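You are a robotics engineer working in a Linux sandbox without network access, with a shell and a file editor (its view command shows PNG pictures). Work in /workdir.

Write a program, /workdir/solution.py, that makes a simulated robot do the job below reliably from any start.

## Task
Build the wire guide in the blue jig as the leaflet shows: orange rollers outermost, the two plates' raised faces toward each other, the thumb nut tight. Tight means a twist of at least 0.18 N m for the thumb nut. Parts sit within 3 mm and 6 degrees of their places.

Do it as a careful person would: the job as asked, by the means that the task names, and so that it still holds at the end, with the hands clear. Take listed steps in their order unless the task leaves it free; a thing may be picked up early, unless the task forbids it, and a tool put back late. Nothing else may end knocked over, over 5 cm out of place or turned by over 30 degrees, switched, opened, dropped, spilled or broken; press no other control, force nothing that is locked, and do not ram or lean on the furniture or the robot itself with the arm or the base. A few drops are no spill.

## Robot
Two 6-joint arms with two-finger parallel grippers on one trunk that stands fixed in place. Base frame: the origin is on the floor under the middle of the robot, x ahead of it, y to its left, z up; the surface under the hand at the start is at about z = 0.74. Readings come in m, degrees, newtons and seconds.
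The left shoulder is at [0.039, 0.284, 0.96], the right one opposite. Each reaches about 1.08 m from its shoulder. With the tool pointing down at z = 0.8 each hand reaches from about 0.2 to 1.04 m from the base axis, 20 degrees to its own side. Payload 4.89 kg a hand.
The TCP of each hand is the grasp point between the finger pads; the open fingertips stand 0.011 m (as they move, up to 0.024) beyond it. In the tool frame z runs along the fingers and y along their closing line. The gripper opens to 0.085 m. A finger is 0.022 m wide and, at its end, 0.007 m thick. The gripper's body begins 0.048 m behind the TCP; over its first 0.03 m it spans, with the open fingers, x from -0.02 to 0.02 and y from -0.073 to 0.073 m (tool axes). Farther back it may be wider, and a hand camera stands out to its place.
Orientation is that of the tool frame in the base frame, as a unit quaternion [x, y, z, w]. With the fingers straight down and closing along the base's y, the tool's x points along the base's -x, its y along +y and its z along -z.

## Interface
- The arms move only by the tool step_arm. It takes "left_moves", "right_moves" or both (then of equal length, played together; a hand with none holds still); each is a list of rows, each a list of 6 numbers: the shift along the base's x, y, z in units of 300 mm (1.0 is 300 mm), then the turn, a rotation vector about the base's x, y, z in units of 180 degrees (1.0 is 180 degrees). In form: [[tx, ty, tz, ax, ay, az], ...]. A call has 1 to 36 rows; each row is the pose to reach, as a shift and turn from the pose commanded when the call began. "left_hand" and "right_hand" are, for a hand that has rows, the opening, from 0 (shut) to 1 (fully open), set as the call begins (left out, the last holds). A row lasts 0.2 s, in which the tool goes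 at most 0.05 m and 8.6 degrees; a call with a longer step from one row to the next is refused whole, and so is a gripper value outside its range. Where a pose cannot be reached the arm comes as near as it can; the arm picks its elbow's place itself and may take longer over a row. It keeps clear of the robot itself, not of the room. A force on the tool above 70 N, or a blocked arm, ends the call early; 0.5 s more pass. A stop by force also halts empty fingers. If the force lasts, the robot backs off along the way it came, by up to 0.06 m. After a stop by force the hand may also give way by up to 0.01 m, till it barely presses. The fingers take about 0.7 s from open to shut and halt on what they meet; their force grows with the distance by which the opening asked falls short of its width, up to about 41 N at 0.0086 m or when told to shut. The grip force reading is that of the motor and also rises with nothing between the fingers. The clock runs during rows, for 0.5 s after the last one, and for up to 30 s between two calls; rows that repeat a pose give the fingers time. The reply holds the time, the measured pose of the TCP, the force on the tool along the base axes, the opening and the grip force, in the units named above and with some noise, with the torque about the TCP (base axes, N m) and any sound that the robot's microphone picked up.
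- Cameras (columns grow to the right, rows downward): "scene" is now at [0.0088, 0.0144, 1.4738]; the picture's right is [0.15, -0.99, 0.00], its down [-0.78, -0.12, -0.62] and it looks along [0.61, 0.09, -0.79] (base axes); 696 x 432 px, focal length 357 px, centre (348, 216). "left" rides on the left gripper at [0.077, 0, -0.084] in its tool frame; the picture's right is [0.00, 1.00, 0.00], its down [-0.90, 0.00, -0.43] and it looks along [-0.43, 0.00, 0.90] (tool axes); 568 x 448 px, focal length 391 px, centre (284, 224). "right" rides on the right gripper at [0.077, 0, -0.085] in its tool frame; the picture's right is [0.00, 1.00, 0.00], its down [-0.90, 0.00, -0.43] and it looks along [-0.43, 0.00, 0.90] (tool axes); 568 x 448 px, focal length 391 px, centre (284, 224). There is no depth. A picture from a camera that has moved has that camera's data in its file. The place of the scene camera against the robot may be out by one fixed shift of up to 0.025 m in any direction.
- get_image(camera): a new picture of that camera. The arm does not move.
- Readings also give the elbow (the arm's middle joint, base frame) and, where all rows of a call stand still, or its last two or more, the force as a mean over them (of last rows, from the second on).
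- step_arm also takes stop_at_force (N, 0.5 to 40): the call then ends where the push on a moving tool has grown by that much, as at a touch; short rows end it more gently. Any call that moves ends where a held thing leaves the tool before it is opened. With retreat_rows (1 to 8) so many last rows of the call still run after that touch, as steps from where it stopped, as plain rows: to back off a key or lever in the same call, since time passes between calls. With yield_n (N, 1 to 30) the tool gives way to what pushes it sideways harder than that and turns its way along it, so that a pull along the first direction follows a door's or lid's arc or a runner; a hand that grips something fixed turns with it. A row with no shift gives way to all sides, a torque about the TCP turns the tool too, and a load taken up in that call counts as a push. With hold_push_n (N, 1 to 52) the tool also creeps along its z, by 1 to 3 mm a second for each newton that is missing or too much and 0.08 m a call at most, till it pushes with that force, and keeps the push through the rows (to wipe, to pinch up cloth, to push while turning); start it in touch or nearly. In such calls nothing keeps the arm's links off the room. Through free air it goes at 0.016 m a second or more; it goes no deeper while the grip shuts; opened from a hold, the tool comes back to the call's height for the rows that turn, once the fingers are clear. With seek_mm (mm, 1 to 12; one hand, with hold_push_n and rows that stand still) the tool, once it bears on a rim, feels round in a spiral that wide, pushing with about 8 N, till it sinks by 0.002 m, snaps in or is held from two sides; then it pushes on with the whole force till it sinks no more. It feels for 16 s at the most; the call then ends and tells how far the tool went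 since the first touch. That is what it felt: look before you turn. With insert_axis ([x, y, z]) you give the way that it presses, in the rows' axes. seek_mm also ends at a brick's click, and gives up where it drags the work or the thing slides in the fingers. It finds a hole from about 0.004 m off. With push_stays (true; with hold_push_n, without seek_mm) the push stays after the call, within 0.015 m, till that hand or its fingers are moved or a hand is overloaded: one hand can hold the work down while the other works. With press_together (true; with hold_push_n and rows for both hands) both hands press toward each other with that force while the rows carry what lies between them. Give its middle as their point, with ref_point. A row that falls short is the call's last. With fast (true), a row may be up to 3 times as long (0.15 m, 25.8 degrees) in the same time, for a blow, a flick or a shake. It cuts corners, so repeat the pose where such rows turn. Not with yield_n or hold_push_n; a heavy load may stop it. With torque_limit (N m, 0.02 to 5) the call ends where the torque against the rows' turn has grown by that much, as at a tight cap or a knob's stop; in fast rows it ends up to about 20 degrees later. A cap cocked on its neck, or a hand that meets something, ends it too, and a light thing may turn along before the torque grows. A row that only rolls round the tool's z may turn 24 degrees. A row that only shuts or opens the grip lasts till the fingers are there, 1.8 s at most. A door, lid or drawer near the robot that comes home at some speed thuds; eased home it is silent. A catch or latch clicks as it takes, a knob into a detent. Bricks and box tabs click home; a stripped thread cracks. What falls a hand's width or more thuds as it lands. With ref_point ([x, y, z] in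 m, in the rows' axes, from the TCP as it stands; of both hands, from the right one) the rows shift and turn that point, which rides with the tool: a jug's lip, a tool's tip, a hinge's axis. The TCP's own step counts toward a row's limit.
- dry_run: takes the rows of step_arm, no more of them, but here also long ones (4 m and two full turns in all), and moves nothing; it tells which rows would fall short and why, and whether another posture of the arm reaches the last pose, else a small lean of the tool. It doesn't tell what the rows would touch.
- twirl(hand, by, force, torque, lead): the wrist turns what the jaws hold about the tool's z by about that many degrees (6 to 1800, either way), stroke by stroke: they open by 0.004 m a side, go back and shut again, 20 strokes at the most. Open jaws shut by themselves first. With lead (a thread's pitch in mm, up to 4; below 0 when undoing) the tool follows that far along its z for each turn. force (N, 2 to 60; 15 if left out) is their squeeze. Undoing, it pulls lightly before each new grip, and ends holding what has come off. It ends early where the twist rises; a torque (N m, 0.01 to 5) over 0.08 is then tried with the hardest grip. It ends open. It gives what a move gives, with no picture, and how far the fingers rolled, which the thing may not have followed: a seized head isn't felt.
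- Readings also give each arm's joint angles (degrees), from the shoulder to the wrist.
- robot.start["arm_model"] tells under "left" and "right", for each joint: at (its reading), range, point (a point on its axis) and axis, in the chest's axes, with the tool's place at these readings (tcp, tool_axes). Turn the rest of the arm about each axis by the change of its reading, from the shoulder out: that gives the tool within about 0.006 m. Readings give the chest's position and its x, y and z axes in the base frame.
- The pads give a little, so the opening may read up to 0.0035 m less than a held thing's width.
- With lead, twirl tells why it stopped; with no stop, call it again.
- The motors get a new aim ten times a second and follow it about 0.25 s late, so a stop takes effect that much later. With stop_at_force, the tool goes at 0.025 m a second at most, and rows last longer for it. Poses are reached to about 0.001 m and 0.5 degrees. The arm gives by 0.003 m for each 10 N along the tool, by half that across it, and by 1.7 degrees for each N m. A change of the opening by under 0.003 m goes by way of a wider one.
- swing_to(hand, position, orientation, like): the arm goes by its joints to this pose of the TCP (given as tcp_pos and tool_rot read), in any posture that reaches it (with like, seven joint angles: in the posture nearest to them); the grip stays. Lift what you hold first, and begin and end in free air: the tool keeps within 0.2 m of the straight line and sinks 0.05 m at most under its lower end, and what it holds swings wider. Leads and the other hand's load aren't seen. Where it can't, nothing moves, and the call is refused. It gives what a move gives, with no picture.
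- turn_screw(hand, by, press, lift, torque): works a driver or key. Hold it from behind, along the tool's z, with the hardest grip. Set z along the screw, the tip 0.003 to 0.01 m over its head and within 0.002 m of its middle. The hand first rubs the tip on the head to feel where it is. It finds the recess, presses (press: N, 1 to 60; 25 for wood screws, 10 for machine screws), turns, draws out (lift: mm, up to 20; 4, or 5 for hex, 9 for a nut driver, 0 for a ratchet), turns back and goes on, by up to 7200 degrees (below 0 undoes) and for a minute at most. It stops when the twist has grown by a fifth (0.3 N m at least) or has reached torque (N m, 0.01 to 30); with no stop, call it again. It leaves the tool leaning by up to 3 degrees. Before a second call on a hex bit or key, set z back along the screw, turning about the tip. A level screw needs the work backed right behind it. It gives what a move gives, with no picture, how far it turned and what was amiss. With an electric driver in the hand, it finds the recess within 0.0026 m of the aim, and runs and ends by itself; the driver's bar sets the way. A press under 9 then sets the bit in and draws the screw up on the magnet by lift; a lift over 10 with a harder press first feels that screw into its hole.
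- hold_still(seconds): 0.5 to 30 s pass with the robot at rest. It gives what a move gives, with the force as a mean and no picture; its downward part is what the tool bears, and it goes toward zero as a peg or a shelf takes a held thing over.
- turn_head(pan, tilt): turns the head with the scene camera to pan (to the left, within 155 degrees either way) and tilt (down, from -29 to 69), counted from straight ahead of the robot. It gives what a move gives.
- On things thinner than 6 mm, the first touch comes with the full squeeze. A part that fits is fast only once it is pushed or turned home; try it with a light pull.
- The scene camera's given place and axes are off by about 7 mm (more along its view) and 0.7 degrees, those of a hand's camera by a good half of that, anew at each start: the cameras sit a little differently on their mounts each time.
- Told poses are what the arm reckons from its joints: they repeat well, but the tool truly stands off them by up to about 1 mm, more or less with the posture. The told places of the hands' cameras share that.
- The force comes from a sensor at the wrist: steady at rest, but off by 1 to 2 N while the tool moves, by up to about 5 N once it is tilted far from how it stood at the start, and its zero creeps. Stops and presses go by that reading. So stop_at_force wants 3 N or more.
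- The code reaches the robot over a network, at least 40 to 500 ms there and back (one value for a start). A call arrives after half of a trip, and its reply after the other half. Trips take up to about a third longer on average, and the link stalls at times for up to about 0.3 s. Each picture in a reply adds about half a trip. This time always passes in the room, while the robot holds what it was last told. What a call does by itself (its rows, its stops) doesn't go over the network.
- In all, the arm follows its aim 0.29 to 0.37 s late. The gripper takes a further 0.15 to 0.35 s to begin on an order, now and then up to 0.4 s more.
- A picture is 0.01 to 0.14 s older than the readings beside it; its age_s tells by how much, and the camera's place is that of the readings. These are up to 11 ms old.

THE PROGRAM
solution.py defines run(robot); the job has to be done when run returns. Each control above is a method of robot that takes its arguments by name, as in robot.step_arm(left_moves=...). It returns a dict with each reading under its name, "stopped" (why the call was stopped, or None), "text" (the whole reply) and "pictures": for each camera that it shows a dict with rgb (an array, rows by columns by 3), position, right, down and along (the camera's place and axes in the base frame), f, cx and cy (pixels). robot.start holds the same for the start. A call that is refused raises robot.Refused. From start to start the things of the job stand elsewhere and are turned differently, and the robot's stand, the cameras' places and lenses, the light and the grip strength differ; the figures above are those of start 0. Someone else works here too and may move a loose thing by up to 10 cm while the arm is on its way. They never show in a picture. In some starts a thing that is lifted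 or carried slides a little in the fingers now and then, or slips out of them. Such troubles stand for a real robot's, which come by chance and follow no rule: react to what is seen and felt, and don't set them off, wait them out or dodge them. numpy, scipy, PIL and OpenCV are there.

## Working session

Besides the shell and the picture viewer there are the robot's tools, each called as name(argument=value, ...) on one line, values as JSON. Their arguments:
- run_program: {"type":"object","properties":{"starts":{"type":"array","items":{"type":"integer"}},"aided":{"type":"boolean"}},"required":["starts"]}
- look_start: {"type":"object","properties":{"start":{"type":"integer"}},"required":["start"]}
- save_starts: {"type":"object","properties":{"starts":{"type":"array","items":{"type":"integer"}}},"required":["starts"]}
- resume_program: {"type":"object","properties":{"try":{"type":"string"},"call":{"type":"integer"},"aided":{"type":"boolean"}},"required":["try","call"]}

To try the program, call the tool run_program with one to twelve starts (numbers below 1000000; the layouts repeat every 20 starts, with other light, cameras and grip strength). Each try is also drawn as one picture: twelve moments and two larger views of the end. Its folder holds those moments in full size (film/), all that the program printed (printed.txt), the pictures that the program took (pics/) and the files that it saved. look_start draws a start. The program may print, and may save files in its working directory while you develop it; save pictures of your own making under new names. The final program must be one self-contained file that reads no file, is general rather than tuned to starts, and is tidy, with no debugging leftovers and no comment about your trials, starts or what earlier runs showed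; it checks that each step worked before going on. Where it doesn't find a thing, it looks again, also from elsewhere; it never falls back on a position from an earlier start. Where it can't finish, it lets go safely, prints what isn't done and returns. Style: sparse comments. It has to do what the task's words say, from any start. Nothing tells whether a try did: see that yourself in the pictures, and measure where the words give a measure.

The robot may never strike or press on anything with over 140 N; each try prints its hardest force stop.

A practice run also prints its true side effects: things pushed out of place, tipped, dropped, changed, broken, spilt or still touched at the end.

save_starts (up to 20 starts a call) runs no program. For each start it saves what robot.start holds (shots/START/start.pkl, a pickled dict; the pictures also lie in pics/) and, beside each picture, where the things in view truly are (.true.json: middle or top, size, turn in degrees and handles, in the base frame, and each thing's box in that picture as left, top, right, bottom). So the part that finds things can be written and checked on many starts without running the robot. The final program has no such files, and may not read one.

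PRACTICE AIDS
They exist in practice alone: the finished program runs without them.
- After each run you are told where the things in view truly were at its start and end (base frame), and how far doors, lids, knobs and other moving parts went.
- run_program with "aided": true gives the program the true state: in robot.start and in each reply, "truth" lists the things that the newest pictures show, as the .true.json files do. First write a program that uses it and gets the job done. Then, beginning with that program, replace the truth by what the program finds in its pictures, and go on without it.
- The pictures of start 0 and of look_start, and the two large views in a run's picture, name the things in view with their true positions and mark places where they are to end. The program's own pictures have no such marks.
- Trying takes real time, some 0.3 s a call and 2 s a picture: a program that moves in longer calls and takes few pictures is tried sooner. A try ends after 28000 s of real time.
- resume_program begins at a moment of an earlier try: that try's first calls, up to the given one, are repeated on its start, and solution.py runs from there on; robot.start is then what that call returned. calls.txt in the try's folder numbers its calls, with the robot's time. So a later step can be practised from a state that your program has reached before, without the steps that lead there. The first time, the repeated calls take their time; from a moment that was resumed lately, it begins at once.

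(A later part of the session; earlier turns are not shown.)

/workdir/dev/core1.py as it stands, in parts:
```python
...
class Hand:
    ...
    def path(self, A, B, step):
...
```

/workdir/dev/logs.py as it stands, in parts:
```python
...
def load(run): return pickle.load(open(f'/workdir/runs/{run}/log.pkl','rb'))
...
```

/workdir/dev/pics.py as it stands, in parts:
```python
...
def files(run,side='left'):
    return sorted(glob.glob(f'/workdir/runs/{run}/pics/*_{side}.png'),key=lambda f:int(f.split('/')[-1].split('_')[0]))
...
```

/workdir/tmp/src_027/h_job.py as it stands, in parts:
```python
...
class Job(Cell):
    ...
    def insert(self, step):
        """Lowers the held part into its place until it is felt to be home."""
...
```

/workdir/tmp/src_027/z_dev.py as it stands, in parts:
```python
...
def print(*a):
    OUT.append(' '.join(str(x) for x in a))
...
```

```bash
cd /workdir && cat src/h_job.py
```

```text
# ---------------------------------------------------------------- the job

class Job(Cell):
    def goal(self, step):
        return self.jig.T @ flat(step.x * MM, 0, step.z * MM) @ (FLIP if step.flipped else np.eye(4))

    def choose_grasp(self, hand, part, grasps):
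        """The grasp in reach with the most room on both sides of the fingers, and the opening for it."""
        things, options = self.things(part), []
        for grasp in grasps:
            if not hand.near_enough(grasp.T) or any(alike(grasp.T, T) for T in self.bad_grasps):
                continue
            for slack in (14, 8, 5):
                opening = grasp.width + slack * MM
                gap, above = gaps([grasp.T, raised(grasp.T, 5 * MM)], hand.points(opening), things) / MM
                if gap > 0.4 and above > 1.5:
                    awkward = abs(hand_yaw(grasp.T) + 45 * hand.sign) / 100
                    options.append((min(above, slack / 2, 6) - grasp.cost - awkward, grasp, opening))
                    if above > slack / 2:
                        break
        options.sort(key=lambda option: -option[0])
        shortlist = options[:12] + options[12:300:8]
        return next(((grasp, opening) for _, grasp, opening in shortlist if self.reaches(hand, grasp.T)), None)

    def pick(self, hand, part, grasp, opening):
        """Takes the part. Returns False if it turned out to lie otherwise than listed."""
        if not hand.calibrated:
            self.calibrate(hand, self.stand)
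        G, before = grasp.T, part.T
        overlap = part.hull[:, 2].max() - apply(G, hand.points(opening))[:, 2].min()
        above = overlap + (0.022 if part.slot is None else 0.032)
        self.travel(hand, raised(G, above), opening)
        if not self.check_place(hand.look(), part):
            part.sure = False
            return False
        G = part.T @ inv(before) @ G
        if gaps([raised(G, 2 * MM)], hand.points(opening), self.things(part))[0] < 0.5 * MM:
            return False
        hand.move(raised(G, above - 0.012), step=0.01)
        hand.feel(G, 4 * MM, 6)
        if hand.T[2, 3] - G[2, 3] > 2 * MM:
            self.bad_grasps.append(G)
            raise Trouble(f'the fingers met something on the way to the {part.kind.name}')
        if not hand.take(part, G, grasp.width):
            hand.release(opening)
            raise Trouble(f'the fingers missed the {part.kind.name}')
        hand.move(raised(hand.T, 0.025), step=0.008)
        return True

    def check_hold(self, hand):
        """Sees whether the part has slid in the fingers, and takes that into account."""
        part, view, look = hand.part, [hand.look()], dict(margin=2)
        still = fit(view, part.model, part.T, [0.3, 0.3, 0.3, 0, 0, 0], **look)
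        slid = fit(view, part.model, part.T, [0, 0, 6, 0, 0, 0], **look)
        if part.kind is PLATE or slid.share < 0.4:
            slid = fit(view, part.model, slid.T, [3, 0, 3, 0, 4, 0], hand.T[:3, :3], **look)
        shift = np.abs(apply(slid.T, part.model.hull) - part.hull).max() * (slid.merit > 0.9 * still.merit)
        if max(still.share, slid.share) < 0.35 or shift > 0.025:
            raise Trouble(f'the {part.kind.name} sits askew in the fingers')
        if shift > 1.5 * MM:
            part.T, hand.held = slid.T, inv(hand.T) @ slid.T

    def free_places(self, part):
        """Places on the open table that both hands reach, nearest first."""
        grid = np.array([(x, y, TABLE) for x in np.arange(0.3, 0.76, 0.03) for y in np.arange(-0.25, 0.5, 0.03)])
        grid = np.array([p for p in grid if self.on_table(p, 0.09) and np.linalg.norm(p[:2] - self.left.base) < 0.8])
        room = self.room(grid, part) - np.linalg.norm(part.model.hull - part.model.middle, axis=1).max()
        cost = np.linalg.norm(grid - part.centre, axis=1) - 8 * np.minimum(room, 0.06)
        return grid[np.argsort(cost)][room[np.argsort(cost)] > 0.015]

    def landing(self, hand, upright):
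        """A pose of the hand in which the held part rests on the table, or a pin stands in the axle stand."""
        part, kind, axis = hand.part, hand.part.kind, DOWN[:3, :3] @ hand.held[:3, 2]
        if upright:
            turns = [] if abs(axis[1]) > 0.2 else [0] if kind in (BOLT, NUT) else [0, 180]
        else:
            turns = [] if abs(axis[1]) > 0.98 or kind is PLATE else [90, -90]
        leans = wrap(np.degrees(np.arctan2(axis[0], axis[2])) + np.array(turns))
        leans = [lean for lean in leans if FLATTEST - 7 < lean < STEEPEST + 4] + ([] if upright else [0])
        if upright and kind is PIN:
            taken = [t.slot[0, 3] / MM for t in self.parts(PIN) if t.slot is not None]
            places = [apply(self.stand.T, (x * MM, 0, 4 * MM)) for x in STAND_HOLES if not np.isclose(x, taken).any()]
            places.sort(key=lambda place: np.linalg.norm(place[:2] - self.left.base))
        else:
            places = self.free_places(part)[:40:2]
        points, things = hand_points(round(hand.width + 10 * MM, 3)), self.things(part)
        for lean in leans:
            options = []
            for rank, place in enumerate(places):
                outward = np.degrees(np.arctan2(*(place[:2] - hand.base)[::-1]))
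                # A flat hand must lie across the arm, or the wrist would come down on the table.
                sideways = [outward + side + d for side in (90, -90) for d in range(-30, 31, 10)]
                for yaw in sideways if lean < -35 else range(-120, 121, 20):
                    P = hand_pose((0, 0, 0), yaw, lean)
                    T = P @ hand.held
                    lowest = apply(T, part.model.hull)[:, 2].min()
                    lowest = lowest if upright else min(lowest, apply(P, points)[:, 2].min())
                    P[:3, 3] = place - (*apply(T, part.model.middle)[:2], lowest)
                    foot_astray = 0 if upright else abs(np.degrees(np.arctan2(-T[1, 2], -T[0, 2])) + 30) / 40
                    if hand.near_enough(P):
                        options.append((rank / 2 + foot_astray + abs(wrap(yaw - hand_yaw(hand.T))) / 90, P))
            for _, P in sorted(options, key=lambda option: option[0])[:200]:
                low, high = gaps([raised(P, 5 * MM), raised(P, 12 * MM)], points, things)
                if low > 2.5 * MM and high > 8 * MM and self.reaches(hand, P):
                    return P
        return None

    def set_down(self, hand):
        """Stands the held part up if it can, else lays it down; failing that, lowers it where it is."""
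        part, P = hand.part, self.landing(hand, True)
        upright = P is not None
        racked = upright and part.kind is PIN
        P = P if upright else self.landing(hand, False)
        if P is None:
            P = raised(hand.T, TABLE - part.hull[:, 2].min())
        else:
            self.travel(hand, raised(P, 0.028 if racked else 0.014))
        hand.feel(raised(P, -5 * MM), 2 * MM, 4)
        short = hand.T[2, 3] - P[2, 3]
        if racked and short > 8 * MM:
            hand.play([hand.T] * 2, hold_push_n=6, seek_mm=4, insert_axis=[0, 0, -1])
            short = hand.T[2, 3] - P[2, 3]
        hand.release(hand.width + 10 * MM)
        hand.move(raised(hand.T, 0.05), step=0.012)
        part.T, part.sure = settled(part.kind, raised(part.T, -short)), upright and short < 8 * MM
        if racked and not part.sure:
            raise Trouble('the pin did not go into the axle stand')
        if racked:
            x = apply(inv(self.stand.T), part.centre)[0]
            part.slot = min((slot for _, slot in SLOTS[1:]), key=lambda slot: abs(slot[0, 3] - x))
            self.move_stand(self.stand.T)

    def slide(self, part):
        """Draws a part to where it has more room, with the shut fingertips pressed on its top."""
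        hand, things = self.left, self.things(part)
        ways = [turn('z', yaw) @ (0.04, 0, 0) for yaw in range(0, 360, 15)]
        room = lambda way: sum(min(self.room(part.hull + s * way, part).min(), 0.03) for s in (0.3, 0.6, 1))
        way = max(ways, key=lambda way: (self.on_table(part.centre + way, 0.06), room(way)))
        top = part.centre + (0, 0, part.model.height / 2 + tip_reach(0))
        for yaw in sorted(range(-120, 121, 15), key=lambda yaw: abs(yaw + 45)):
            A, B = hand_pose(top, yaw), hand_pose(top + way, yaw)
            if gaps([A, B], hand.points(0), things).min() > 2 * MM and self.reaches(hand, A) and hand.reaches(B):
                self.travel(hand, raised(A, 0.02), 0)
                hand.feel(raised(A, -5 * MM), 3 * MM, 4)
                hand.play(between(hand.T, pose(way) @ hand.T, 4 * MM), hold_push_n=5)
                hand.move(raised(hand.T, 0.05), step=0.012)
                part.T, part.sure = pose(way) @ part.T, False
                return
        raise Trouble(f'neither hand can get at the {part.kind.name}')

    def rearrange(self, part, clear_round=True):
        """Stands a fallen part up, or brings it to where the left hand can work with it, or makes room round it."""
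        if not part.sure:
            return self.make_sure(part.kind)
        tilt = tilt_of(right_way_up(part))
        on_end = abs(tilt - 90) > (35 if part.kind is PLATE else 75)
        choices = [(self.left, turning_grasps(part))] if tilt > 15 and part.kind is not PLATE else []
        plain = list(standing_grasps(part, (0, 12, 24, -15), (0, -5, 5)) if on_end else lying_grasps(part))
        for hand, grasps in choices + [(self.left, plain), (self.right, plain)]:
            if choice := self.choose_grasp(hand, part, grasps):
                return self.pick(hand, part, *choice) and self.set_down(hand)
        neighbours = [t for t in self.near(part.centre, 0.06, part) if t in self.loose and t.slot is None]
        if not (clear_round and neighbours):
            return self.slide(part)
        self.rearrange(min(neighbours, key=lambda t: t.model.distance(apply(inv(t.T), part.centre))), False)

    def turn_over(self, plate):
        """The left hand holds the plate up on end; the right one takes it by its other face and lays it down."""
        left, right = self.left, self.right
        self.travel(left, hand_pose((0.5, 0, TABLE + 0.18), 90, PASSING_LEAN - 90))
        self.check_hold(left)
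        grasps = [grasp for grasp in standing_grasps(plate, [PASSING_LEAN], up=(0, -1, 0))
                  if grasp.T[2, 2] < 0 and abs(grasp.T[2, 3] - left.T[2, 3]) > 0.028]
        G, width, _ = min(grasps, key=lambda grasp: grasp.cost)
        right.move(pose((0, -0.05, 0)) @ G, opening=0.052)
        right.move(G, step=0.008)
        holder, free = (right, left) if right.take(plate, G, width) else (left, right)
        free.release(0.052)
        free.move(pose((0, 0.07 * free.sign, 0)) @ free.T, step=0.015)
        self.set_down(holder)

    def fetch(self, step):
        """Works toward having the step's part in the left hand, and tells whether it is there."""
        self.make_sure(step.kind)
        if self.lacks(step.kind):
            raise Trouble(f'one {step.kind.name} is missing')
        wrong_face = lambda t: t.kind is PLATE and (t.T[2, 2] < 0) != step.flipped
        part = min(self.parts(step.kind),
                   key=lambda t: (wrong_face(t), t.slot is not None, np.linalg.norm(t.centre - self.jig.centre)))
        part.T, turn_over = right_way_up(part), wrong_face(part)
        leans = [PASSING_LEAN] if turn_over else (0, 10, 18, 26) if step.kind in (PIN, BOLT) else [0]
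        ready = abs(tilt_of(part.T) - 90) > 35 if step.kind is PLATE else tilt_of(part.T) < 15
        choice = ready and self.choose_grasp(self.left, part, standing_grasps(part, leans))
        if not choice:
            self.rearrange(part)
        elif self.pick(self.left, part, *choice) and turn_over:
            self.turn_over(part)
        return self.left.part is not None

    def seat(self, step):
        """The step's goal, spun so that the fingers hold the part across the jig or wherever they have room."""
        hand, goal = self.left, self.goal(step)
        goals = [goal @ flat(0, 0, 0, spin) for spin in range(0, 360, {PLATE: 360, BOLT: 90}.get(step.kind, 2))]
        wish = across(goal) - 90 * (step.kind is not BOLT)
        goals.sort(key=lambda T: abs(hand_yaw(T @ inv(hand.held)) - wish))
        points, things = hand_points(round(hand.width + 8 * MM, 3)), self.things(hand.part)
        for T in goals:
            P = T @ inv(hand.held)
            if gaps([raised(P, 2 * MM)], points, things)[0] > 2 * MM and hand.reaches(P):
                return T
        raise Trouble(f'the hand has no room at the place of the {step.name}')

    def insert(self, step):
        """Lowers the held part into its place until it is felt to be home."""
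        hand, goal = self.left, self.seat(step)
        aim = lambda dz: raised(goal @ inv(hand.held), dz * MM)
        short = lambda: (hand.T[2, 3] - aim(0)[2, 3]) / MM
        force = 5 if step.kind is NUT else 12
        self.travel(hand, aim(step.entry + 22))
        for _ in range(3):
            self.check_hold(hand)
            hand.move(aim(step.entry + 5), step=4 * MM)
            hand.feel(aim(-7), 3 * MM, force)
            if short() > 1.5:
                self.check_hold(hand)
            if short() > 1.5:
                hand.play([hand.T] * 2, hold_push_n=force, seek_mm=3, insert_axis=[0, 0, -1])
            if short() < (10 if step.kind in (ORANGE, WHITE, SPACER) else 1.8):
                return
            hand.move(raised(hand.T, (step.entry + 22 - short()) * MM), step=6 * MM)
        raise Trouble(f'the {step.name} does not go in')

    def in_place(self, step, views=()):
        """Whether the step's part is seen in its place; a pin or the bolt must be seen there from two sides."""
        goal, model, thin = self.goal(step), step.kind.model, step.kind in (PIN, BOLT)
        spread = [0.7, 0.7, 3 if step.kind is NUT else 0.5, 1.5 * thin, 1.5 * thin, 0.3]
        enough, others = 0.45 if step.kind is PIN else 0.55, self.built[:STEPS.index(step)]
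        seen = lambda view: view and fit([view], model, goal, spread, others=others).share > enough
        yaws = (-10, -80) if hand_yaw(self.left.T) < -45 else (-80, -10)
        views = chain(views, (self.look_at(self.left, apply(goal, model.middle), yaw, 0, 0.09) for yaw in yaws))
        return all(map(seen, islice(views, 2))) if thin else any(map(seen, views))

    def put(self, step):
        hand, part = self.left, self.left.part
        self.insert(step)
        hand.release(hand.width + 8 * MM)
        part.T = self.goal(step)
        hand.move(raised(hand.T, 0.045), step=0.01)
        if not self.in_place(step, [hand.look()]):
            raise Trouble(f'the {step.name} is not seen in its place')
        self.loose.remove(part)
        self.built.append(part)
        self.bad_grasps.clear()

    def tighten(self):
        """Runs the nut down until the twist has risen and it is seen to bear on the plate."""
        hand, nut = self.left, self.built[-1]
        seat = self.goal(STEPS[-1]._replace(z=NUT_SEAT))
        choice = self.choose_grasp(hand, nut, standing_grasps(nut, [0]))
        if not choice:
            raise Trouble('the hand has no room at the thumb nut')
        self.travel(hand, raised(choice[0].T, 0.03), choice[1])
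        hand.feel(choice[0].T, 4 * MM, 6)
        for torque in NUT_TORQUES:
            stopped = hand.read(self.robot.twirl(hand='left', by=1800, force=15, torque=torque, lead=THREAD_PITCH))
            found = fit([hand.look()], NUT.model, nut.T, [0.5, 0.5, 3, 0, 0, 0], margin=4)
            if found.share < 0.45:
                break
            nut.T = found.T
            if 'torque asked for' in (stopped or '') and nut.T[2, 3] - seat[2, 3] < 3 * MM:
                return hand.move(raised(hand.T, 0.05), step=0.01)
        self.loose.append(self.built.pop())
        raise Trouble('the thumb nut does not run down tight')

    def take_stock(self, wide):
        """Frees the hands and finds out anew how things stand."""
        for hand in (self.left, self.right):
            if hand.part:
                self.set_down(hand)
        if len(self.built) == 1 and not self.in_place(STEPS[0]):
            self.built.clear()
        views = self.survey(wide)
        for step in STEPS[len(self.built):][:1]:
            self.make_sure(step.kind)
            if (self.lacks(step.kind) or step.kind is NUT) and self.in_place(step):
                self.built.append(Thing(step.kind, self.goal(step)))
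                self.loose = [part for part in self.loose if self.needed(part.kind)]
            if self.lacks(step.kind):
                self.search(step.kind, views, self.left.way + self.right.way)

    def build(self):
        for hand in (self.left, self.right):
            hand.move(raised(hand.T, max(0.0, HIGH - hand.T[2, 3])))
        troubles, known = 0, False
        for _ in range(80):
            try:
                if not known:
                    self.take_stock(wide=troubles > 1)
                    known = True
                if len(self.built) == len(STEPS):
                    return self.tighten()
                step = STEPS[len(self.built)]
                if self.fetch(step):
                    self.put(step)
                    troubles = 0
            except (Trouble, self.robot.Refused) as trouble:
                troubles, known = troubles + 1, False
                if troubles > 5:
                    raise Failure(trouble)
                print(f'Looking again: {trouble}.')
        raise Failure('too many tries')

    def withdraw(self):
        for hand in (self.left, self.right):
            if hand.part:
                with suppress(Trouble):
                    self.set_down(hand)
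            self.park(hand)


def run(robot):
    job = Job(robot)
    try:
        job.build()
        print('The wire guide is built and the thumb nut is tight.')
    except Exception as why:
        missing = [step.name for step in STEPS[len(job.built):]] + ['tightening']
        print(f'Stopped: {why}. Not done: {", ".join(missing)}.')
    try:
        job.withdraw()
    except (Trouble, robot.Refused) as why:
        print(f'The hands could not be taken clear: {why}.')
```

```bash
cd /workdir && cat src/a_geo.py src/b_parts.py src/c_gripper.py src/e_hand.py src/f_grasps.py
```

```text
"""Builds the wire guide in the blue jig: bolt, plate, pins, rollers, spacer, plate, thumb nut."""
from collections import namedtuple
from contextlib import suppress
from functools import lru_cache
from itertools import chain, islice, product

import cv2
import numpy as np
from scipy.optimize import least_squares
from scipy.spatial import ConvexHull
from scipy.spatial.transform import Rotation as Rot

MM = 0.001
TABLE = 0.74


# ---------------------------------------------------------------- poses

def pose(xyz=(0, 0, 0), rot=None):
    T = np.eye(4)
    T[:3, 3] = xyz
    if rot is not None:
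        T[:3, :3] = rot
    return T


def turn(axis, degrees):
    return Rot.from_euler(axis, degrees, degrees=True).as_matrix()


def flat(x, y, z, yaw=0.0):
    return pose((x, y, z), turn('z', yaw))


def twist(v):
    """Pose from a shift in mm and a rotation vector in degrees."""
    return pose(np.asarray(v[:3]) * MM, Rot.from_rotvec(np.radians(v[3:])).as_matrix())


def raised(T, dz):
    return pose((0, 0, dz)) @ T


def apply(T, P):
    return np.asarray(P) @ T[:3, :3].T + T[:3, 3]


def inv(T):
    return pose(-T[:3, :3].T @ T[:3, 3], T[:3, :3].T)


def alike(A, B):
    return np.linalg.norm(A[:3, 3] - B[:3, 3]) < 0.012 and np.trace(A[:3, :3].T @ B[:3, :3]) > 2.96


def yaw_of(T):
    return np.degrees(np.arctan2(T[1, 0], T[0, 0]))


def across(T):
    """The direction, away from the robot, that runs across the x axis of T."""
    return wrap(2 * yaw_of(T) + 180) / 2


def tilt_of(T):
    return np.degrees(np.arccos(np.clip(T[2, 2], -1, 1)))


def wrap(degrees):
    return (degrees + 180) % 360 - 180


FLIP = pose(rot=turn('x', 180))


# ---------------------------------------------------------------- shapes

class Shape:
    """A rectangle (half sides `core`) grown by a radius that varies with z; all in mm."""

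    def __init__(self, profile, at=(0, 0), core=(0, 0), cut=False, rims=None):
        self.z, self.r = np.array(profile, float).T * MM
        self.at, self.core, self.cut = np.array(at) * MM, np.array(core) * MM, cut
        self.rims = range(len(profile)) if rims is None else rims

    def distance(self, P):
        d, z = np.abs(P[..., :2] - self.at) - self.core, P[..., 2]
        side = np.hypot(np.maximum(d[..., 0], 0), np.maximum(d[..., 1], 0)) + np.minimum(d.max(axis=-1), 0)
        side -= np.interp(z, self.z, self.r)
        if self.cut:
            return np.maximum(side, self.z[0] - z) if self.z[0] > 0 else side
        return np.maximum(side, np.maximum(self.z[0] - z, z - self.z[-1]))

    def rim(self, k):
        """Points and tangents round the k-th level."""
        r, P, N = self.r[k], [], []
        count = 3 if self.core.any() else int(np.clip(r / (0.6 * MM), 2, 10))
        for q, (sx, sy) in enumerate([(1, 1), (-1, 1), (-1, -1), (1, -1)]):
            a = (q + (np.arange(count) + 0.5) / count) * np.pi / 2
            corner = self.core * (sx, sy)
            N.append(np.c_[np.cos(a), np.sin(a)])
            P.append(corner + r * N[-1])
            side = self.core * (-sy, sx) - corner
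            steps = int(round(np.abs(side).sum() / (2.5 * MM)))
            if steps:
                N.append(np.tile([np.cos((q + 1) * np.pi / 2), np.sin((q + 1) * np.pi / 2)], (steps, 1)))
                P.append(corner + r * N[-1] + side * ((np.arange(steps) + 0.5) / steps)[:, None])
        P, N = np.vstack(P) + self.at, np.vstack(N)
        return np.c_[P, np.full(len(P), self.z[k])], np.c_[-N[:, 1], N[:, 0], np.zeros(len(N))]

    def flanks(self, eye):
        """The outline of the round walls as seen from eye."""
        P, d = [np.zeros((0, 3))], eye[:2] - self.at
        for k in range(len(self.z) - 1):
            r, steps = self.r[k], int((self.z[k + 1] - self.z[k]) / (1.2 * MM))
            if self.cut or self.core.any() or r != self.r[k + 1] or steps < 2 or np.hypot(*d) < 1.5 * r:
                continue
            z = np.linspace(self.z[k], self.z[k + 1], steps + 2)[1:-1]
            for sign in (-1, 1):
                a = np.arctan2(d[1], d[0]) + sign * np.arccos(r / np.hypot(*d))
                P.append(np.c_[np.tile(self.at + r * np.array([np.cos(a), np.sin(a)]), (steps, 1)), z])
        P = np.vstack(P)
        return P, np.tile([0.0, 0.0, 1.0], (len(P), 1))


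class Model:
    """Shapes joined and cut. `points` lie on its edges, `hull` on its outside, `body` in it and `halo` round it."""

    def __init__(self, *shapes):
        self.shapes = shapes
        self.points, self.tangents = map(np.vstack, zip(*[s.rim(k) for s in shapes for k in s.rims]))
        self.hull = np.vstack([s.rim(k)[0] for s in shapes if not s.cut for k in range(len(s.z))])
        self.loops = [s.rim(k)[0] for s in shapes for k in range(len(s.z))]
        low, high = self.hull.min(axis=0), self.hull.max(axis=0)
        self.middle, self.height = (low + high) / 2, high[2]
        P = np.random.default_rng(0).uniform(low - 0.01, high + 0.01, (20000, 3))
        self.body = P[self.distance(P) < 0][:160]
        self.halo = P[np.min([s.distance(P) for s in shapes if not s.cut], axis=0) > 6 * MM][:60]

    def distance(self, P):
        d = np.full(P.shape[:-1], np.inf)
        for s in self.shapes:
            d = np.maximum(d, -s.distance(P)) if s.cut else np.minimum(d, s.distance(P))
        return d

    def edges(self, eye):
        return map(np.vstack, zip((self.points, self.tangents), *[s.flanks(eye) for s in self.shapes]))


class Easel:
    """The leaflet: a sheet that rises backward from its foot at y = 0, solid underneath."""

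    # It is only seen from afar, so the hands give it a wider berth.
    BERTH = 5 * MM

    def __init__(self, half, depth, height):
        self.half, self.slope = half * MM, np.array([0, depth, height]) * MM
        x, s = np.linspace(-self.half, self.half, 60), np.linspace(0, 1, 40)
        self.hull = np.vstack([self.on_sheet(x, 0), self.on_sheet(x, 1)] + [self.on_sheet(e, s) for e in x[[0, -1]]])
        self.hull = np.vstack([self.hull, self.hull * (1, 1, 0)])
        self.middle, self.height = self.slope / 2, self.slope[2]

    def on_sheet(self, x, s):
        return np.reshape(x, (-1, 1)) * np.array([1.0, 0, 0]) + np.reshape(s, (-1, 1)) * self.slope

    def distance(self, P):
        normal = np.cross((1, 0, 0), self.slope) / np.linalg.norm(self.slope)
        x, y, z = np.moveaxis(P, -1, 0)
        return np.max([P @ normal, np.abs(x) - self.half, y - self.slope[1], z - self.height], axis=0) - self.BERTH


RAY = np.r_[np.arange(0.3, 4, 0.4), np.arange(4, 30, 1.0), np.arange(30, 90, 2.0)] * MM


def hidden(P, eye, model, T, margin=-0.1 * MM):
    d = eye - P
    d /= np.linalg.norm(d, axis=1, keepdims=True)
    return (model.distance(apply(inv(T), P[:, None] + d[:, None] * RAY[:, None])) < margin).any(axis=1)


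# ---------------------------------------------------------------- the things of the job (mm)

HOLES = (-8, 12, 34, 55)
BOLT_AT = -40.4
STAND_HOLES = (-40, 0, 40, 80)
STAND_POCKET = -80

# width: across the place where it is gripped; tip: how far above its foot the fingertips end
Kind = namedtuple('Kind', 'name colour model width tip', defaults=(0, 0))

LEAFLET = Kind('leaflet', 'paper', Easel(212, 190, 267))
JIG = Kind('jig', 'blue', Model(
    Shape([(0, 6), (20, 6)], core=(99, 36)),
    Shape([(16, 0.3), (18, 0.3), (20, 2.3)], core=(74.1, 19.1), cut=True, rims=[2]),
    Shape([(10, 0.3), (16, 0.3)], at=(BOLT_AT, 0), core=(6, 6), cut=True, rims=[]),
    *[Shape([(20, 4.85), (22.5, 4.85)], at=(x, y)) for x in (-91.9, 91.9) for y in (-30, 30)]))
POCKET = Model(Shape([(15, 0.3), (16, 0.3)], at=(BOLT_AT, 0), core=(6, 6), rims=[1]))
LETTERING = np.array([(x, y, 20) for x in (-47, 47) for y in (-35, -26)]) * MM
STAND = Kind('axle stand', 'yellow', Model(
    Shape([(0, 4.4), (20, 4.4)], core=(93.6, 13.6)),
    Shape([(12, 0.3), (19, 0.3), (20, 1.4)], at=(STAND_POCKET, 0), core=(6, 6), cut=True, rims=[2]),
    *[Shape([(4, 4.3), (19, 4.3), (20, 5.35)], at=(x, 0), cut=True, rims=[2]) for x in STAND_HOLES]))
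PLATE = Kind('rail plate', 'pale', Model(
    Shape([(0, 2), (4, 2)], core=(72, 17)),
    Shape([(4, 9.4), (12, 9.4)], core=(61.6, 6.2)),
    Shape([(0, 3.1), (0.4, 2.75), (9, 2.75), (12, 5.55)], at=(BOLT_AT, 0), core=(10.6, 0), cut=True, rims=[1, 2, 3]),
    *[Shape([(0, 3), (0.4, 2.6), (9.1, 2.6), (12, 5.4)], at=(x, 0), cut=True, rims=[1, 2, 3])
      for x in HOLES]), 31.2, 5.5)
BOLT = Kind('bolt', 'steel', Model(
    Shape([(0, 0.3), (4.8, 0.3)], core=(5.55, 5.55)),
    Shape([(4.8, 2.45), (61.5, 2.45), (62.5, 1.5)], rims=[1, 2])), 4.9, 38)
PIN = Kind('axle pin', 'steel', Model(
    Shape([(0, 1.8), (0.7, 2.4), (9.4, 2.4), (11, 3.95), (39, 3.95), (40.6, 2.4), (49.3, 2.4), (50, 1.8)],
          rims=[1, 3, 4, 5, 6])), 7.9, 22)
ORANGE = Kind('orange roller', 'orange', Model(
    Shape([(0, 8.5), (0.5, 9), (9.5, 9), (12, 7.4), (14.5, 9), (23.5, 9), (24, 8.5)], rims=[1, 2, 4, 5]),
    Shape([(0, 4.9), (0.9, 4.2), (23.1, 4.2), (24, 4.9)], cut=True)), 18, 5)
WHITE = ORANGE._replace(name='white roller', colour='pale')
SPACER = Kind('spacer', 'red', Model(
    Shape([(0, 12.4), (0.5, 12.9), (25.5, 12.9), (26, 12.4)], rims=[1, 2]),
    Shape([(0, 4), (1.3, 2.8), (24.7, 2.8), (26, 4)], cut=True)), 25.8, 5)
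NUT = Kind('thumb nut', 'yellow', Model(
    Shape([(0, 7.45), (5.6, 7.45)]),
    Shape([(5.6, 13.5), (15, 13.5), (16, 12.6)], rims=[0, 1]),
    Shape([(0, 3.4), (0.8, 2.6), (15.2, 2.6), (16, 3.4)], cut=True, rims=[0, 2, 3])), 26.4, 4)
STANDING = (PLATE, ORANGE, SPACER, NUT, WHITE)
SLOTS = [(BOLT, flat(STAND_POCKET * MM, 0, 12 * MM))] + [(PIN, flat(x * MM, 0, 4 * MM)) for x in STAND_HOLES]

# x, z: the place in the jig; entry: how far the part goes down over or into what takes it
Step = namedtuple('Step', 'name kind x z entry flipped', defaults=(False,))
STEPS = [Step('bolt', BOLT, BOLT_AT, 10, 6),
         Step('lower plate', PLATE, 0, 16, 57),
         *[Step(f'pin {k + 1}', PIN, HOLES[k], 16, 12) for k in (3, 2, 1, 0)],
         *[Step(f'roller {k + 1}', ORANGE if k in (0, 3) else WHITE, HOLES[k], 28, 38) for k in (3, 2, 1, 0)],
         Step('spacer', SPACER, BOLT_AT, 28, 45),
         Step('upper plate', PLATE, 0, 66, 19, True),
         Step('thumb nut', NUT, BOLT_AT, 70.4, 3)]
NUT_SEAT = 66
THREAD_PITCH = 0.8
# N m, one for each round of twirling; the later ones are for a grip that slips at the first
NUT_TORQUES = (0.3,) * 4 + (0.22,) * 3


class Thing:
    """slot: its pose in the axle stand, if it is there; sure: whether its pose is known well enough to grasp it."""

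    def __init__(self, kind, T, slot=None, sure=True):
        self.kind, self.model, self.T, self.slot, self.sure = kind, kind.model, T, slot, sure

    @property
    def centre(self):
        return apply(self.T, self.model.middle)

    @property
    def hull(self):
        return apply(self.T, self.model.hull)


# ---------------------------------------------------------------- the gripper's shape

DOWN = pose(rot=turn('y', 180))


def hand_pose(xyz, yaw, lean=0.0):
    """Fingers down, the camera looking toward yaw; lean tips the fingers that way too."""
    return pose(xyz, turn('z', yaw) @ turn('y', -lean)) @ DOWN


def hand_yaw(T):
    """From -200 to 160 degrees: the wrists never turn past that seam."""
    return wrap(np.degrees(np.arctan2(-T[0, 1], T[1, 1])) + 20) - 20


def tip_reach(opening):
    return float(np.interp(opening, [0, 0.021, 0.042, 0.064, 0.085], [24, 24, 22.2, 17.8, 11])) * MM


def finger_boxes(opening):
    """Boxes (x0, x1, y0, y1, z0, z1) round the fingers, in mm in the tool frame."""
    half, tip = opening / MM / 2, tip_reach(opening) / MM
    parts = [(11, half, half + 7.5, tip - 38, tip), (7, half + 7, half + 13, tip - 40, tip - 11),
             (19, half + 2, half + 20, -70, tip - 37), (14, half + 20, max(half + 36, 52), -70, tip - 41)]
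    return [(-x, x, *sorted((s * y0, s * y1)), z0, z1) for x, y0, y1, z0, z1 in parts for s in (-1, 1)]


@lru_cache(64)
def hand_points(opening):
    """Points on the fingers, the palm, the camera and the wrist."""
    body = [(-20, 20, -70, 70, -78, -48), (-42, 42, -50, 50, -170, -78), (40, 105, -25, 25, -115, -62),
            (-55, 55, -55, 55, -300, -170)]
    points = []
    for box in finger_boxes(opening) + body:
        step = 3 if box[5] > 0 else 5 if box[5] > -60 else 8 if box[5] > -100 else 20
        axes = [np.linspace(a, b, int(np.ceil((b - a) / step)) + 1) for a, b in zip(box[::2], box[1::2])]
        P = np.stack(np.meshgrid(*axes), -1).reshape(-1, 3)
        points.append(P[((P == P.min(axis=0)) | (P == P.max(axis=0))).any(axis=1)])
    return np.vstack(points) * MM


def gaps(poses, points, things):
    """For each pose, how far the points that ride with it stay from the things and the table."""
    boxes = [(t, inv(t.T), t.hull.min(axis=0) - 0.025, t.hull.max(axis=0) + 0.025) for t in things]
    out = []
    for T in poses:
        P = apply(T, points)
        low, high = P.min(axis=0), P.max(axis=0)
        gap = min(0.025, low[2] - TABLE)
        for thing, back, a, b in boxes:
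            if (a < high).all() and (b > low).all():
                near = P[((P > a) & (P < b)).all(axis=1)]
                gap = thing.model.distance(apply(back, near)).min(initial=gap)
        out.append(gap)
    return np.array(out)


# ---------------------------------------------------------------- moving

class Trouble(Exception):
    """Something went otherwise than planned; a new look may mend it."""


class Failure(Exception):
    """The job can't be finished."""


def between(A, B, step, degrees=8):
    ya, yb = hand_yaw(A), hand_yaw(B)
    Ra = turn('z', -ya) @ A[:3, :3]
    tip = Rot.from_matrix(turn('z', -yb) @ B[:3, :3] @ Ra.T).as_rotvec()
    count = int(max(1, np.ceil(np.linalg.norm(B[:3, 3] - A[:3, 3]) / step),
                    np.ceil(np.hypot(yb - ya, np.degrees(np.linalg.norm(tip))) / degrees)))
    rot = lambda s: turn('z', ya + s * (yb - ya)) @ Rot.from_rotvec(s * tip).as_matrix() @ Ra
    return [pose(A[:3, 3] + s * (B[:3, 3] - A[:3, 3]), rot(s)) for s in np.arange(1, count + 1) / count]


def along(way, step, degrees=8):
    return [T for A, B in zip(way, way[1:]) for T in between(A, B, step, degrees)]


class Hand:
    def __init__(self, robot, side):
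        self.robot, self.side = robot, side
        self.sign = 1 if side == 'left' else -1
        self.base = np.array(robot.start['arm_model'][side]['point'][0][:2])
        self.part, self.held, self.width, self.way = None, None, 0.0, []
        self.read(robot.start)
        picture = robot.start['pictures'][side]
        u, _, vt = np.linalg.svd(np.c_[picture['right'], picture['down'], picture['along']])
        self.mount, self.calibrated = inv(self.T) @ pose(picture['position'], u @ vt), False

    def read(self, reply):
        self.T = pose(reply[f'{self.side}_tcp_pos'], Rot.from_quat(reply[f'{self.side}_tool_rot']).as_matrix())
        self.opening = reply[f'{self.side}_opening']
        if self.part:
            self.part.T = self.T @ self.held
            self.way, name = [self.way[0], self.part.centre], self.part.kind.name
            if self.opening < 1.5 * MM or 'left the tool' in (reply['stopped'] or ''):
                self.part = None
                raise Trouble(f'the {name} slipped out')
            if abs(self.opening - self.width) > 2 * MM:
                self.width = self.opening
                raise Trouble(f'the {name} shifted in the fingers')
        return reply['stopped']

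    def rows(self, poses):
        rows, last = [], np.zeros(3)
        for T in poses:
            v = Rot.from_matrix(T[:3, :3] @ self.T[:3, :3].T).as_rotvec() / np.pi
            last = v - 2 * v / np.linalg.norm(v) if np.linalg.norm(v - last) > 1.2 else v
            rows.append([*(T[:3, 3] - self.T[:3, 3]) / 0.3, *last])
        return {f'{self.side}_moves': np.array(rows).tolist()}

    def play(self, poses, opening=None, **options):
        if opening is not None:
            options[f'{self.side}_hand'] = float(np.clip(opening / 0.085, 0, 1))
        return self.read(self.robot.step_arm(**self.rows(poses), **options))

    def move(self, *goals, step=0.045, opening=None):
        poses = along([self.T, *goals], step) + [goals[-1]]
        size = 36 if np.ptp([hand_yaw(T) for T in [self.T] + poses]) < 160 else 20
        for k in range(0, len(poses), size):
            stopped = self.play(poses[k:k + size], None if k else opening)
            if stopped:
                raise Trouble(f'the {self.side} arm was stopped: {stopped}')
        if np.linalg.norm(self.T[:3, 3] - goals[-1][:3, 3]) > 8 * MM:
            raise Trouble(f'the {self.side} arm fell short')

    def feel(self, goal, step, force):
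        """Goes straight down to the goal, or till it touches something."""
        height = self.T[2, 3] - goal[2, 3]
        return self.play(between(raised(goal, height), goal, max(step, height / 35)), stop_at_force=force)

    def grip(self, opening):
        self.play([self.T] * 3, opening)

    def take(self, part, G, width):
        """Shuts the fingers on the part, having come to the grasp G. Tells whether they hold it."""
        self.grip(0)
        least = min(width, part.kind.width * MM, part.model.height)
        if not max(least - 3.5 * MM, 1.5 * MM) < self.opening < width + 2 * MM:
            return False
        held = inv(G) @ part.T
        held[:3, :3] = Rot.from_matrix(held[:3, :3]).as_matrix()
        held[:3, 3] += apply(inv(self.T), part.centre) * (1, 0, 1) - apply(held, part.model.middle)
        self.part, self.held, self.width, self.way, part.slot = part, held, self.opening, [part.centre], None
        return True

    def release(self, opening):
        self.part, self.way = None, []
        self.grip(opening)

    def look(self):
        return View(self.robot.get_image(camera=self.side)['pictures'][self.side], self.T, self.mount, self.opening)

    def points(self, opening):
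        P = hand_points(round(opening, 3))
        return np.vstack([P, apply(self.held, self.part.model.hull)]) if self.part else P

    def near_enough(self, T):
        wrist = T[:2, 3] - 0.242 * T[:2, 2]
        return -155 < self.sign * hand_yaw(T) < 135 and 0.28 < np.linalg.norm(wrist - self.base) < 0.905

    def upright(self, T):
        """The pose, if one is needed, in which a hand that lies flat at T stands up for its travel."""
        out = T[:2, 3] - self.base
        x, y = self.base + out * min(1, 0.78 / np.linalg.norm(out))
        return [hand_pose((x, y, T[2, 3]), hand_yaw(T))] if T[2, 2] > -0.8 else []

    def reaches(self, T):
        above = raised(T, 0.06)
        poses = along([self.T, *self.upright(self.T), *self.upright(above), above], 0.3, 25) + [T]
        return 'every row is in reach' in self.robot.dry_run(**self.rows(poses))['text']


# ---------------------------------------------------------------- grasps

Grasp = namedtuple('Grasp', 'T width cost')
STEEPEST, FLATTEST, PASSING_LEAN = 28, -62, 20


def right_way_up(part):
    """The part's pose with its z upward, if it looks the same from both ends."""
    reversible = part.kind in (PIN, ORANGE, WHITE, SPACER)
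    return turned(part.kind, part.T, FLIP) if reversible and part.T[2, 2] < 0 else part.T


def standing_grasps(part, leans, shifts=(0,), up=(0, 0, 1)):
    """From above, the fingers on both sides of a part that stands on one of its ends."""
    kind, T, width, tip = part.kind, part.T, part.kind.width, part.kind.tip
    if T[:3, 2] @ up < 0:
        T = turned(kind, T, FLIP)
        width, tip = (38, 3) if kind is PLATE else (width, tip)
    shifts = (0, -18, 18, -36, 36) if kind is PLATE else shifts
    for spin in range(0, 360, {PLATE: 180, BOLT: 90}.get(kind, 6)):
        for lean in leans:
            height = tip + 10 * np.cos(np.radians(lean)) + 11 * np.sin(np.radians(abs(lean)))
            for x in shifts:
                pads = T @ hand_pose(turn('z', spin) @ (x * MM, 0, height * MM), spin, lean)
                G = pads @ pose((0, 0, 10 * MM - tip_reach(width * MM)))
                yield Grasp(G, width * MM, abs(lean) / 10 + abs(x) / (10 if kind is PLATE else 2))


def corner_grasp(part, foot, axis, yaw, lean, height, beyond):
    """The fingers' lowest corner lies `height` along the axis from the foot and `beyond` the axis (mm)."""
    R = hand_pose((0, 0, 0), yaw, lean)[:3, :3]
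    corner = foot + (axis * height + np.cross(R[:, 1], axis) * -beyond) * MM
    return pose(corner - R @ (11 * MM, 0, tip_reach(part.kind.width * MM)), R)


def turning_grasps(part):
    """Grasps from which a turn about the closing line stands the part up, or lays it down if it is on its head."""
    kind, tilt = part.kind, tilt_of(part.T)
    if tilt > 165:
        T = turned(kind, part.T, FLIP)
        for yaw in range(-150, 150, 10):
            yield Grasp(corner_grasp(part, T[:3, 3], T[:3, 2], yaw, STEEPEST, 3, 9), kind.width * MM, 0)
        return
    for T in [part.T] + [turned(kind, part.T, FLIP)] * (kind not in (BOLT, NUT)):
        tilt, axis = tilt_of(T), T[:3, 2]
        if tilt < 96:
            lean = STEEPEST * min(tilt, 90) / 90
            height = {PIN: 15, BOLT: 12}.get(kind, 3) + 22 * np.sin(np.radians(tilt - lean))
            for beyond in (11, 8, 5.5, 3):
                G = corner_grasp(part, T[:3, 3], axis, np.degrees(np.arctan2(-axis[1], -axis[0])), lean, height, beyond)
                yield Grasp(G, kind.width * MM, 1 - beyond / 11)


def lying_grasps(part):
    """From above, at any angle to a lying part; best right across it, else from end to end. A steep one by its top."""
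    heading, hull = np.degrees(np.arctan2(part.T[1, 2], part.T[0, 2])), part.hull
    if part.kind in (PIN, BOLT) and abs(part.T[2, 2]) > 0.7:
        hull = hull[hull[:, 2] > hull[:, 2].max() - 0.014]
    centre = (hull.min(axis=0) + hull.max(axis=0)) / 2 if len(hull) < len(part.hull) else part.centre
    for spin, shift, lean, beyond in product(range(0, 360, 15), (0, -4, 4, -8.5, 8.5), (0, 14, 26), (8, 5.5, 3)):
        R = hand_pose((0, 0, 0), heading + spin, lean)[:3, :3]
        width, skew = np.ptp(hull @ R[:, 1]), abs(wrap(4 * spin)) / 4
        tip = centre + turn('z', heading + spin) @ (shift * MM, 0, (11 * np.sin(np.radians(lean)) - beyond) * MM)
        cost = 1 - beyond / 8 + abs(shift) / 6 + lean / 10 + skew / 8 + 2 * (45 < spin % 180 < 135)
        if width < 0.07:
            yield Grasp(pose(tip, R) @ pose((0, 0, -tip_reach(width))), width, cost)
```

```bash
cd /workdir && cat dev/pics.py dev/ns.py dev/sub.py dev/ends.py build.sh dev/rec.sh; ls runs | tail -15; cat runs/027_start2002/printed.txt; cat runs/027_start2008/printed.txt; ls runs/027_start2002/pics | sed -n 180,240p
```

```text
from ns import *
import json
NOMINAL=pose((0.077,0,-0.084),(lambda u:u[0]@u[2])(np.linalg.svd(np.c_[(0,1,0),(-0.9,0,-0.43),(-0.43,0,0.9)])))
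def files(run,side='left'):
    return sorted(glob.glob(f'/workdir/runs/{run}/pics/*_{side}.png'),key=lambda f:int(f.split('/')[-1].split('_')[0]))
def view_of(f,opening=0.085):
    j=json.load(open(f[:-4]+'.json')); j['rgb']=np.ascontiguousarray(cv2.imread(f)[...,::-1])
    u,_,vt=np.linalg.svd(np.c_[j['right'],j['down'],j['along']]); C=pose(j['position'],u@vt)
    v=View(j,C@inv(NOMINAL),NOMINAL,opening); v.rgb=j['rgb']; return v
import sys, glob, os, time; sys.path.insert(0,'/workdir/dev')
from logs import *
for f in sorted(glob.glob('/workdir/src/[a-y]_*.py')): exec(compile(open(f).read(), f, 'exec'))
def mk(e, mount=None):
    v=View(e['pic'],e['tool'],e['mount'] if mount is None else mount,e['opening']); v.rgb=np.ascontiguousarray(e['pic']['rgb']); return v
def crop(v,P,r,scale=4,draw=None):
    c=v.project(np.array(P)); M=np.array([[scale,0,r*scale-c[0]*scale],[0,scale,r*scale-c[1]*scale]])
    im=cv2.warpAffine(v.rgb,M,(int(2*r*scale),int(2*r*scale)),flags=cv2.INTER_CUBIC)
    if draw is not None:
        for q in v.project(draw)@M[:,:2].T+M[:,2]: cv2.circle(im,tuple(np.round(q).astype(int)),1,(0,255,0),-1)
    return im
NAME={'square head bolt':BOLT,'rail plate':PLATE,'axle pin':PIN,'orange roller':ORANGE,'white roller':WHITE,'spacer':SPACER,'thumb nut':NUT,'axle stand':STAND,'leaflet':LEAFLET}
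def paint(v):
    im=(v.rgb*0.5).astype(np.uint8)
    for c,col in dict(red=(255,0,0),orange=(255,140,0),yellow=(255,255,0),blue=(0,80,255),pale=(0,255,255)).items():
        im[v.clues[c]>0.3]=col
    im[v.clues['pale']==0]//=2
    return im
KINDS={k.name:k for k in (LEAFLET,JIG,STAND,PLATE,BOLT,PIN,ORANGE,WHITE,SPACER,NUT)}
def load2(run):
    L=load(run)
    for e in L:
        if e['pic']['rgb'].ndim<3: e['pic']['rgb']=cv2.imdecode(e['pic']['rgb'],cv2.IMREAD_COLOR)
    return L
def things_of(e): return [Thing(KINDS[n],T,sure=s) for n,T,s in e['things']]
def overlay(v,pairs,scale=1):
    im=cv2.resize(v.rgb,None,fx=scale,fy=scale,interpolation=cv2.INTER_CUBIC)
    for m,T in pairs:
        P=m.hull if isinstance(m,Easel) else v.visible_edges(m,T,margin=2)[0]
        for q in (v.project(apply(T,P))+0.5)*scale-0.5:
            if abs(q).max()<5000: cv2.circle(im,tuple(np.round(q).astype(int)),0 if scale<2 else 1,(0,255,0),-1)
    return im
def sub(p, *pairs):
    s=open(p).read()
    for a,b in pairs:
        assert s.count(a)==1,(p,a,s.count(a))
        s=s.replace(a,b)
    open(p,'w').write(s)
def between_defs(p, start, end, new):
    s=open(p).read(); a=s.index(start); b=s.index(end,a+1) if end else len(s)
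    open(p,'w').write(s[:a]+new+s[b:])
import sys,glob,json,numpy as np,cv2
run=sys.argv[1]; rows=[]
dirs=sorted(glob.glob(f'/workdir/runs/{run}_start*'))
for d in dirs:
    fs=sorted(glob.glob(d+'/pics/*_left.png'),key=lambda f:int(f.split('/')[-1].split('_')[0]))
    # the last picture that shows much orange beside blue and red (rollers and spacer on, before the upper plate)
    best=None
    for f in fs[::-1][:60]:
        im=cv2.imread(f); h,s,v=cv2.split(cv2.cvtColor(im,cv2.COLOR_BGR2HSV))
        o=((h>6)&(h<16)&(s>150)&(v>70)).sum(); r=(((h<4)|(h>174))&(s>130)&(v>50)).sum(); b=((h>100)&(h<125)&(s>110)).sum()
        sc=min(o,r*0.6) if b>12000 else 0
        if best is None or sc>best[0]: best=(sc,f)
    end=cv2.imread(sorted(glob.glob(d+'/film/*'))[-1]); h,s,v=cv2.split(cv2.cvtColor(end,cv2.COLOR_BGR2HSV))
    r=np.argwhere(((h<4)|(h>174))&(s>130)&(v>40)); b=((h>105)&(h<122)&(s>150)).astype(np.uint8)
    n,l,st,c=cv2.connectedComponentsWithStats(cv2.dilate(b,np.ones((5,5),np.uint8))); k=[i for i in range(1,n) if 400<st[i,4]<5000]
    k=max(k,key=lambda i:c[i,1]) if k else 0; x,y=c[k]
    M=np.array([[3,0,130-3*x],[0,3,110-3*y]]); e=cv2.warpAffine(end,M,(260,205),flags=cv2.INTER_CUBIC)
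    a=cv2.resize(cv2.imread(best[1]),(260,205),interpolation=cv2.INTER_AREA); z=cv2.resize(cv2.imread(fs[-1]),(260,205),interpolation=cv2.INTER_AREA)
    cv2.putText(a,d.split('start')[-1],(3,15),0,0.55,(0,255,0),2); rows.append(np.hstack([a,z,e]))
if len(rows)%2: rows.append(rows[0]*0)
cv2.imwrite('/workdir/tmp/m.png',np.hstack([np.vstack(rows[:len(rows)//2]),np.vstack(rows[len(rows)//2:])]))
#!/bin/bash
# usage: build.sh final | build.sh dev "python settings"
cd /workdir
if [ "$1" = final ]; then cat src/[a-y]_*.py > solution.py
else { cat src/[a-y]_*.py; echo; echo "DROPS, DROP_CHANCE, DROP_AT, DROP_TILT, SEED, TWIRL, FLIPS, LAST, BUILT = (), 1, (0, 1), (30, 60), 0, False, False, 0, 0"; echo "$2"; cat src/z_dev.py; } > solution.py; fi
python3 -c "import ast;ast.parse(open('solution.py').read())" && wc -l solution.py
#!/bin/bash
cd /workdir; export OMP_NUM_THREADS=1 OPENBLAS_NUM_THREADS=1
PART=0 python3 dev/t_rec.py "$@" > tmp/r0.txt & PART=1 python3 dev/t_rec.py "$@" > tmp/r1.txt; wait; sort tmp/r0.txt tmp/r1.txt
026_start1015
026_start1016
026_start1017
026_start1018
026_start1019
027_start2000
027_start2002
027_start2003
027_start2005
027_start2007
027_start2008
027_start2009
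027_start2012
027_start2017
027_start2018
Looking again: the white roller slipped out.
Looking again: the thumb nut slipped out.
Looking again: the fingers missed the thumb nut.
The wire guide is built and the thumb nut is tight.
Looking again: the pin 2 is not seen in its place.
Looking again: something has been put beside the orange roller.
The wire guide is built and the thumb nut is tight.
389_left.png
392_left.json
392_left.png
395_left.json
395_left.png
398_left.json
398_left.png
402_left.json
402_left.png
406_left.json
406_left.png
413_left.json
413_left.png
419_left.json
419_left.png
422_left.json
422_left.png
428_left.json
428_left.png
430_left.json
430_left.png
432_left.json
432_left.png
434_left.json
434_left.png
436_left.json
436_left.png
439_left.json
439_left.png
442_left.json
442_left.png
445_left.json
445_left.png
448_left.json
448_left.png
451_left.json
451_left.png
454_left.json
454_left.png
457_left.json
457_left.png
460_left.json
460_left.png
463_left.json
463_left.png
467_left.json
467_left.png
470_left.json
470_left.png
473_left.json
473_left.png
476_left.json
476_left.png
479_left.json
479_left.png
482_left.json
482_left.png
485_left.json
485_left.png
489_left.json
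489_left.png
```

```bash
cd /workdir && python3 - <<'E'
import sys; sys.path.insert(0,'dev')
from pics import *
fs=files('027_start2002')
for i in range(88,118):
    j=json.load(open(fs[i][:-4]+'.json')); print(i,fs[i].split('/')[-1],np.round(j['position'],3),np.round(j['along'],2))
E
ls runs/027_start2002; sed -n '/^ *3[3-9][0-9]/p' runs/027_start2002/calls.txt | cut -c1-170 | head -80
```

```text
88 392_left.png [0.779 0.511 0.916] [ 0.01 -0.43 -0.9 ]
89 395_left.png [0.696 0.517 0.89 ] [ 0.46 -0.46 -0.76]
90 398_left.png [0.75  0.429 0.929] [ 0.17  0.03 -0.98]
91 402_left.png [0.753 0.362 0.915] [ 0.15  0.41 -0.9 ]
92 406_left.png [0.801 0.511 0.879] [-0.15 -0.4  -0.91]
93 413_left.png [0.712 0.254 0.945] [-0.01 -0.42 -0.91]
94 419_left.png [0.712 0.256 0.948] [-0.01 -0.43 -0.9 ]
95 422_left.png [ 0.614 -0.055  0.885] [ 0.28 -0.32 -0.91]
96 428_left.png [0.511 0.379 1.119] [ 0.58  0.   -0.82]
97 430_left.png [0.274 0.38  1.134] [ 0.43  0.   -0.9 ]
98 432_left.png [0.274 0.1   1.135] [ 0.43 -0.   -0.9 ]
99 434_left.png [ 0.274 -0.18   1.134] [ 0.43  0.   -0.9 ]
100 436_left.png [ 0.51 -0.18  1.12] [ 0.58 -0.   -0.82]
101 439_left.png [0.51 0.1  1.12] [ 0.58 -0.   -0.81]
102 442_left.png [ 0.638 -0.104  0.937] [ 0.64 -0.07 -0.76]
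103 445_left.png [ 0.65  -0.168  0.917] [ 0.15  0.41 -0.9 ]
104 448_left.png [ 0.646 -0.1    0.932] [ 0.17  0.03 -0.99]
105 451_left.png [ 0.592 -0.012  0.892] [ 0.46 -0.46 -0.76]
106 454_left.png [ 0.675 -0.019  0.917] [ 0.   -0.43 -0.9 ]
107 457_left.png [0.751 0.048 0.937] [-0.   -0.43 -0.9 ]
108 460_left.png [0.668 0.055 0.912] [ 0.46 -0.46 -0.76]
109 463_left.png [ 0.721 -0.034  0.951] [ 0.18  0.04 -0.98]
110 467_left.png [ 0.725 -0.1    0.937] [ 0.15  0.4  -0.9 ]
111 470_left.png [0.698 0.295 0.993] [ 0.08 -0.42 -0.9 ]
112 473_left.png [0.636 0.232 0.992] [ 0.42 -0.07 -0.9 ]
113 476_left.png [0.728 0.081 0.878] [ 0.25 -0.58 -0.77]
114 479_left.png [0.772 0.058 0.924] [-0.   -0.43 -0.9 ]
115 482_left.png [0.687 0.064 0.898] [ 0.46 -0.46 -0.76]
116 485_left.png [ 0.741 -0.025  0.937] [ 0.18  0.04 -0.98]
117 489_left.png [ 0.745 -0.091  0.923] [ 0.15  0.4  -0.9 ]
calls.txt
film
film.png
pics
printed.txt
solution.py
330 609.5 s step_arm
331 609.9 s get_image
332 611.9 s step_arm
333 614.6 s step_arm
334 616.6 s step_arm
335 618.7 s step_arm
336 619.1 s dry_run
337 622.3 s step_arm
338 622.7 s get_image
339 625.3 s step_arm
340 630.4 s step_arm
341 632.5 s step_arm
342 634.8 s step_arm
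343 635.2 s get_image
344 635.9 s dry_run
345 638.4 s step_arm
346 638.9 s get_image
347 639.6 s dry_run
348 642.1 s step_arm
349 642.6 s get_image
350 643.4 s dry_run
351 646.2 s step_arm
352 646.7 s get_image
353 647.4 s dry_run
354 650.3 s step_arm
355 650.8 s get_image
356 660.7 s dry_run
357 665.8 s step_arm
358 667.8 s step_arm
359 668.2 s get_image
360 670.4 s step_arm
361 672.5 s step_arm
362 674.5 s step_arm
363 676.7 s step_arm
364 677.1 s dry_run
365 680.2 s step_arm
366 680.6 s get_image
367 683.5 s step_arm
368 687.0 s step_arm
369 688.9 s step_arm
370 691.2 s step_arm
371 691.6 s get_image
372 692.5 s dry_run
373 695.4 s step_arm
374 695.8 s get_image
375 697.7 s step_arm
376 699.9 s step_arm
377 702.0 s step_arm
378 704.1 s step_arm
379 708.0 s step_arm
380 708.4 s get_image
381 711.2 s step_arm
382 711.6 s get_image
383 714.6 s step_arm
384 715.0 s get_image
385 717.9 s step_arm
386 718.3 s get_image
387 721.0 s step_arm
388 721.6 s get_image
389 724.5 s step_arm
390 725.0 s get_image
391 726.5 s dry_run
392 729.2 s step_arm
393 729.6 s get_image
394 730.9 s dry_run
395 734.2 s step_arm
396 734.6 s get_image
397 735.3 s dry_run
398 738.2 s step_arm
399 738.6 s get_image
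```

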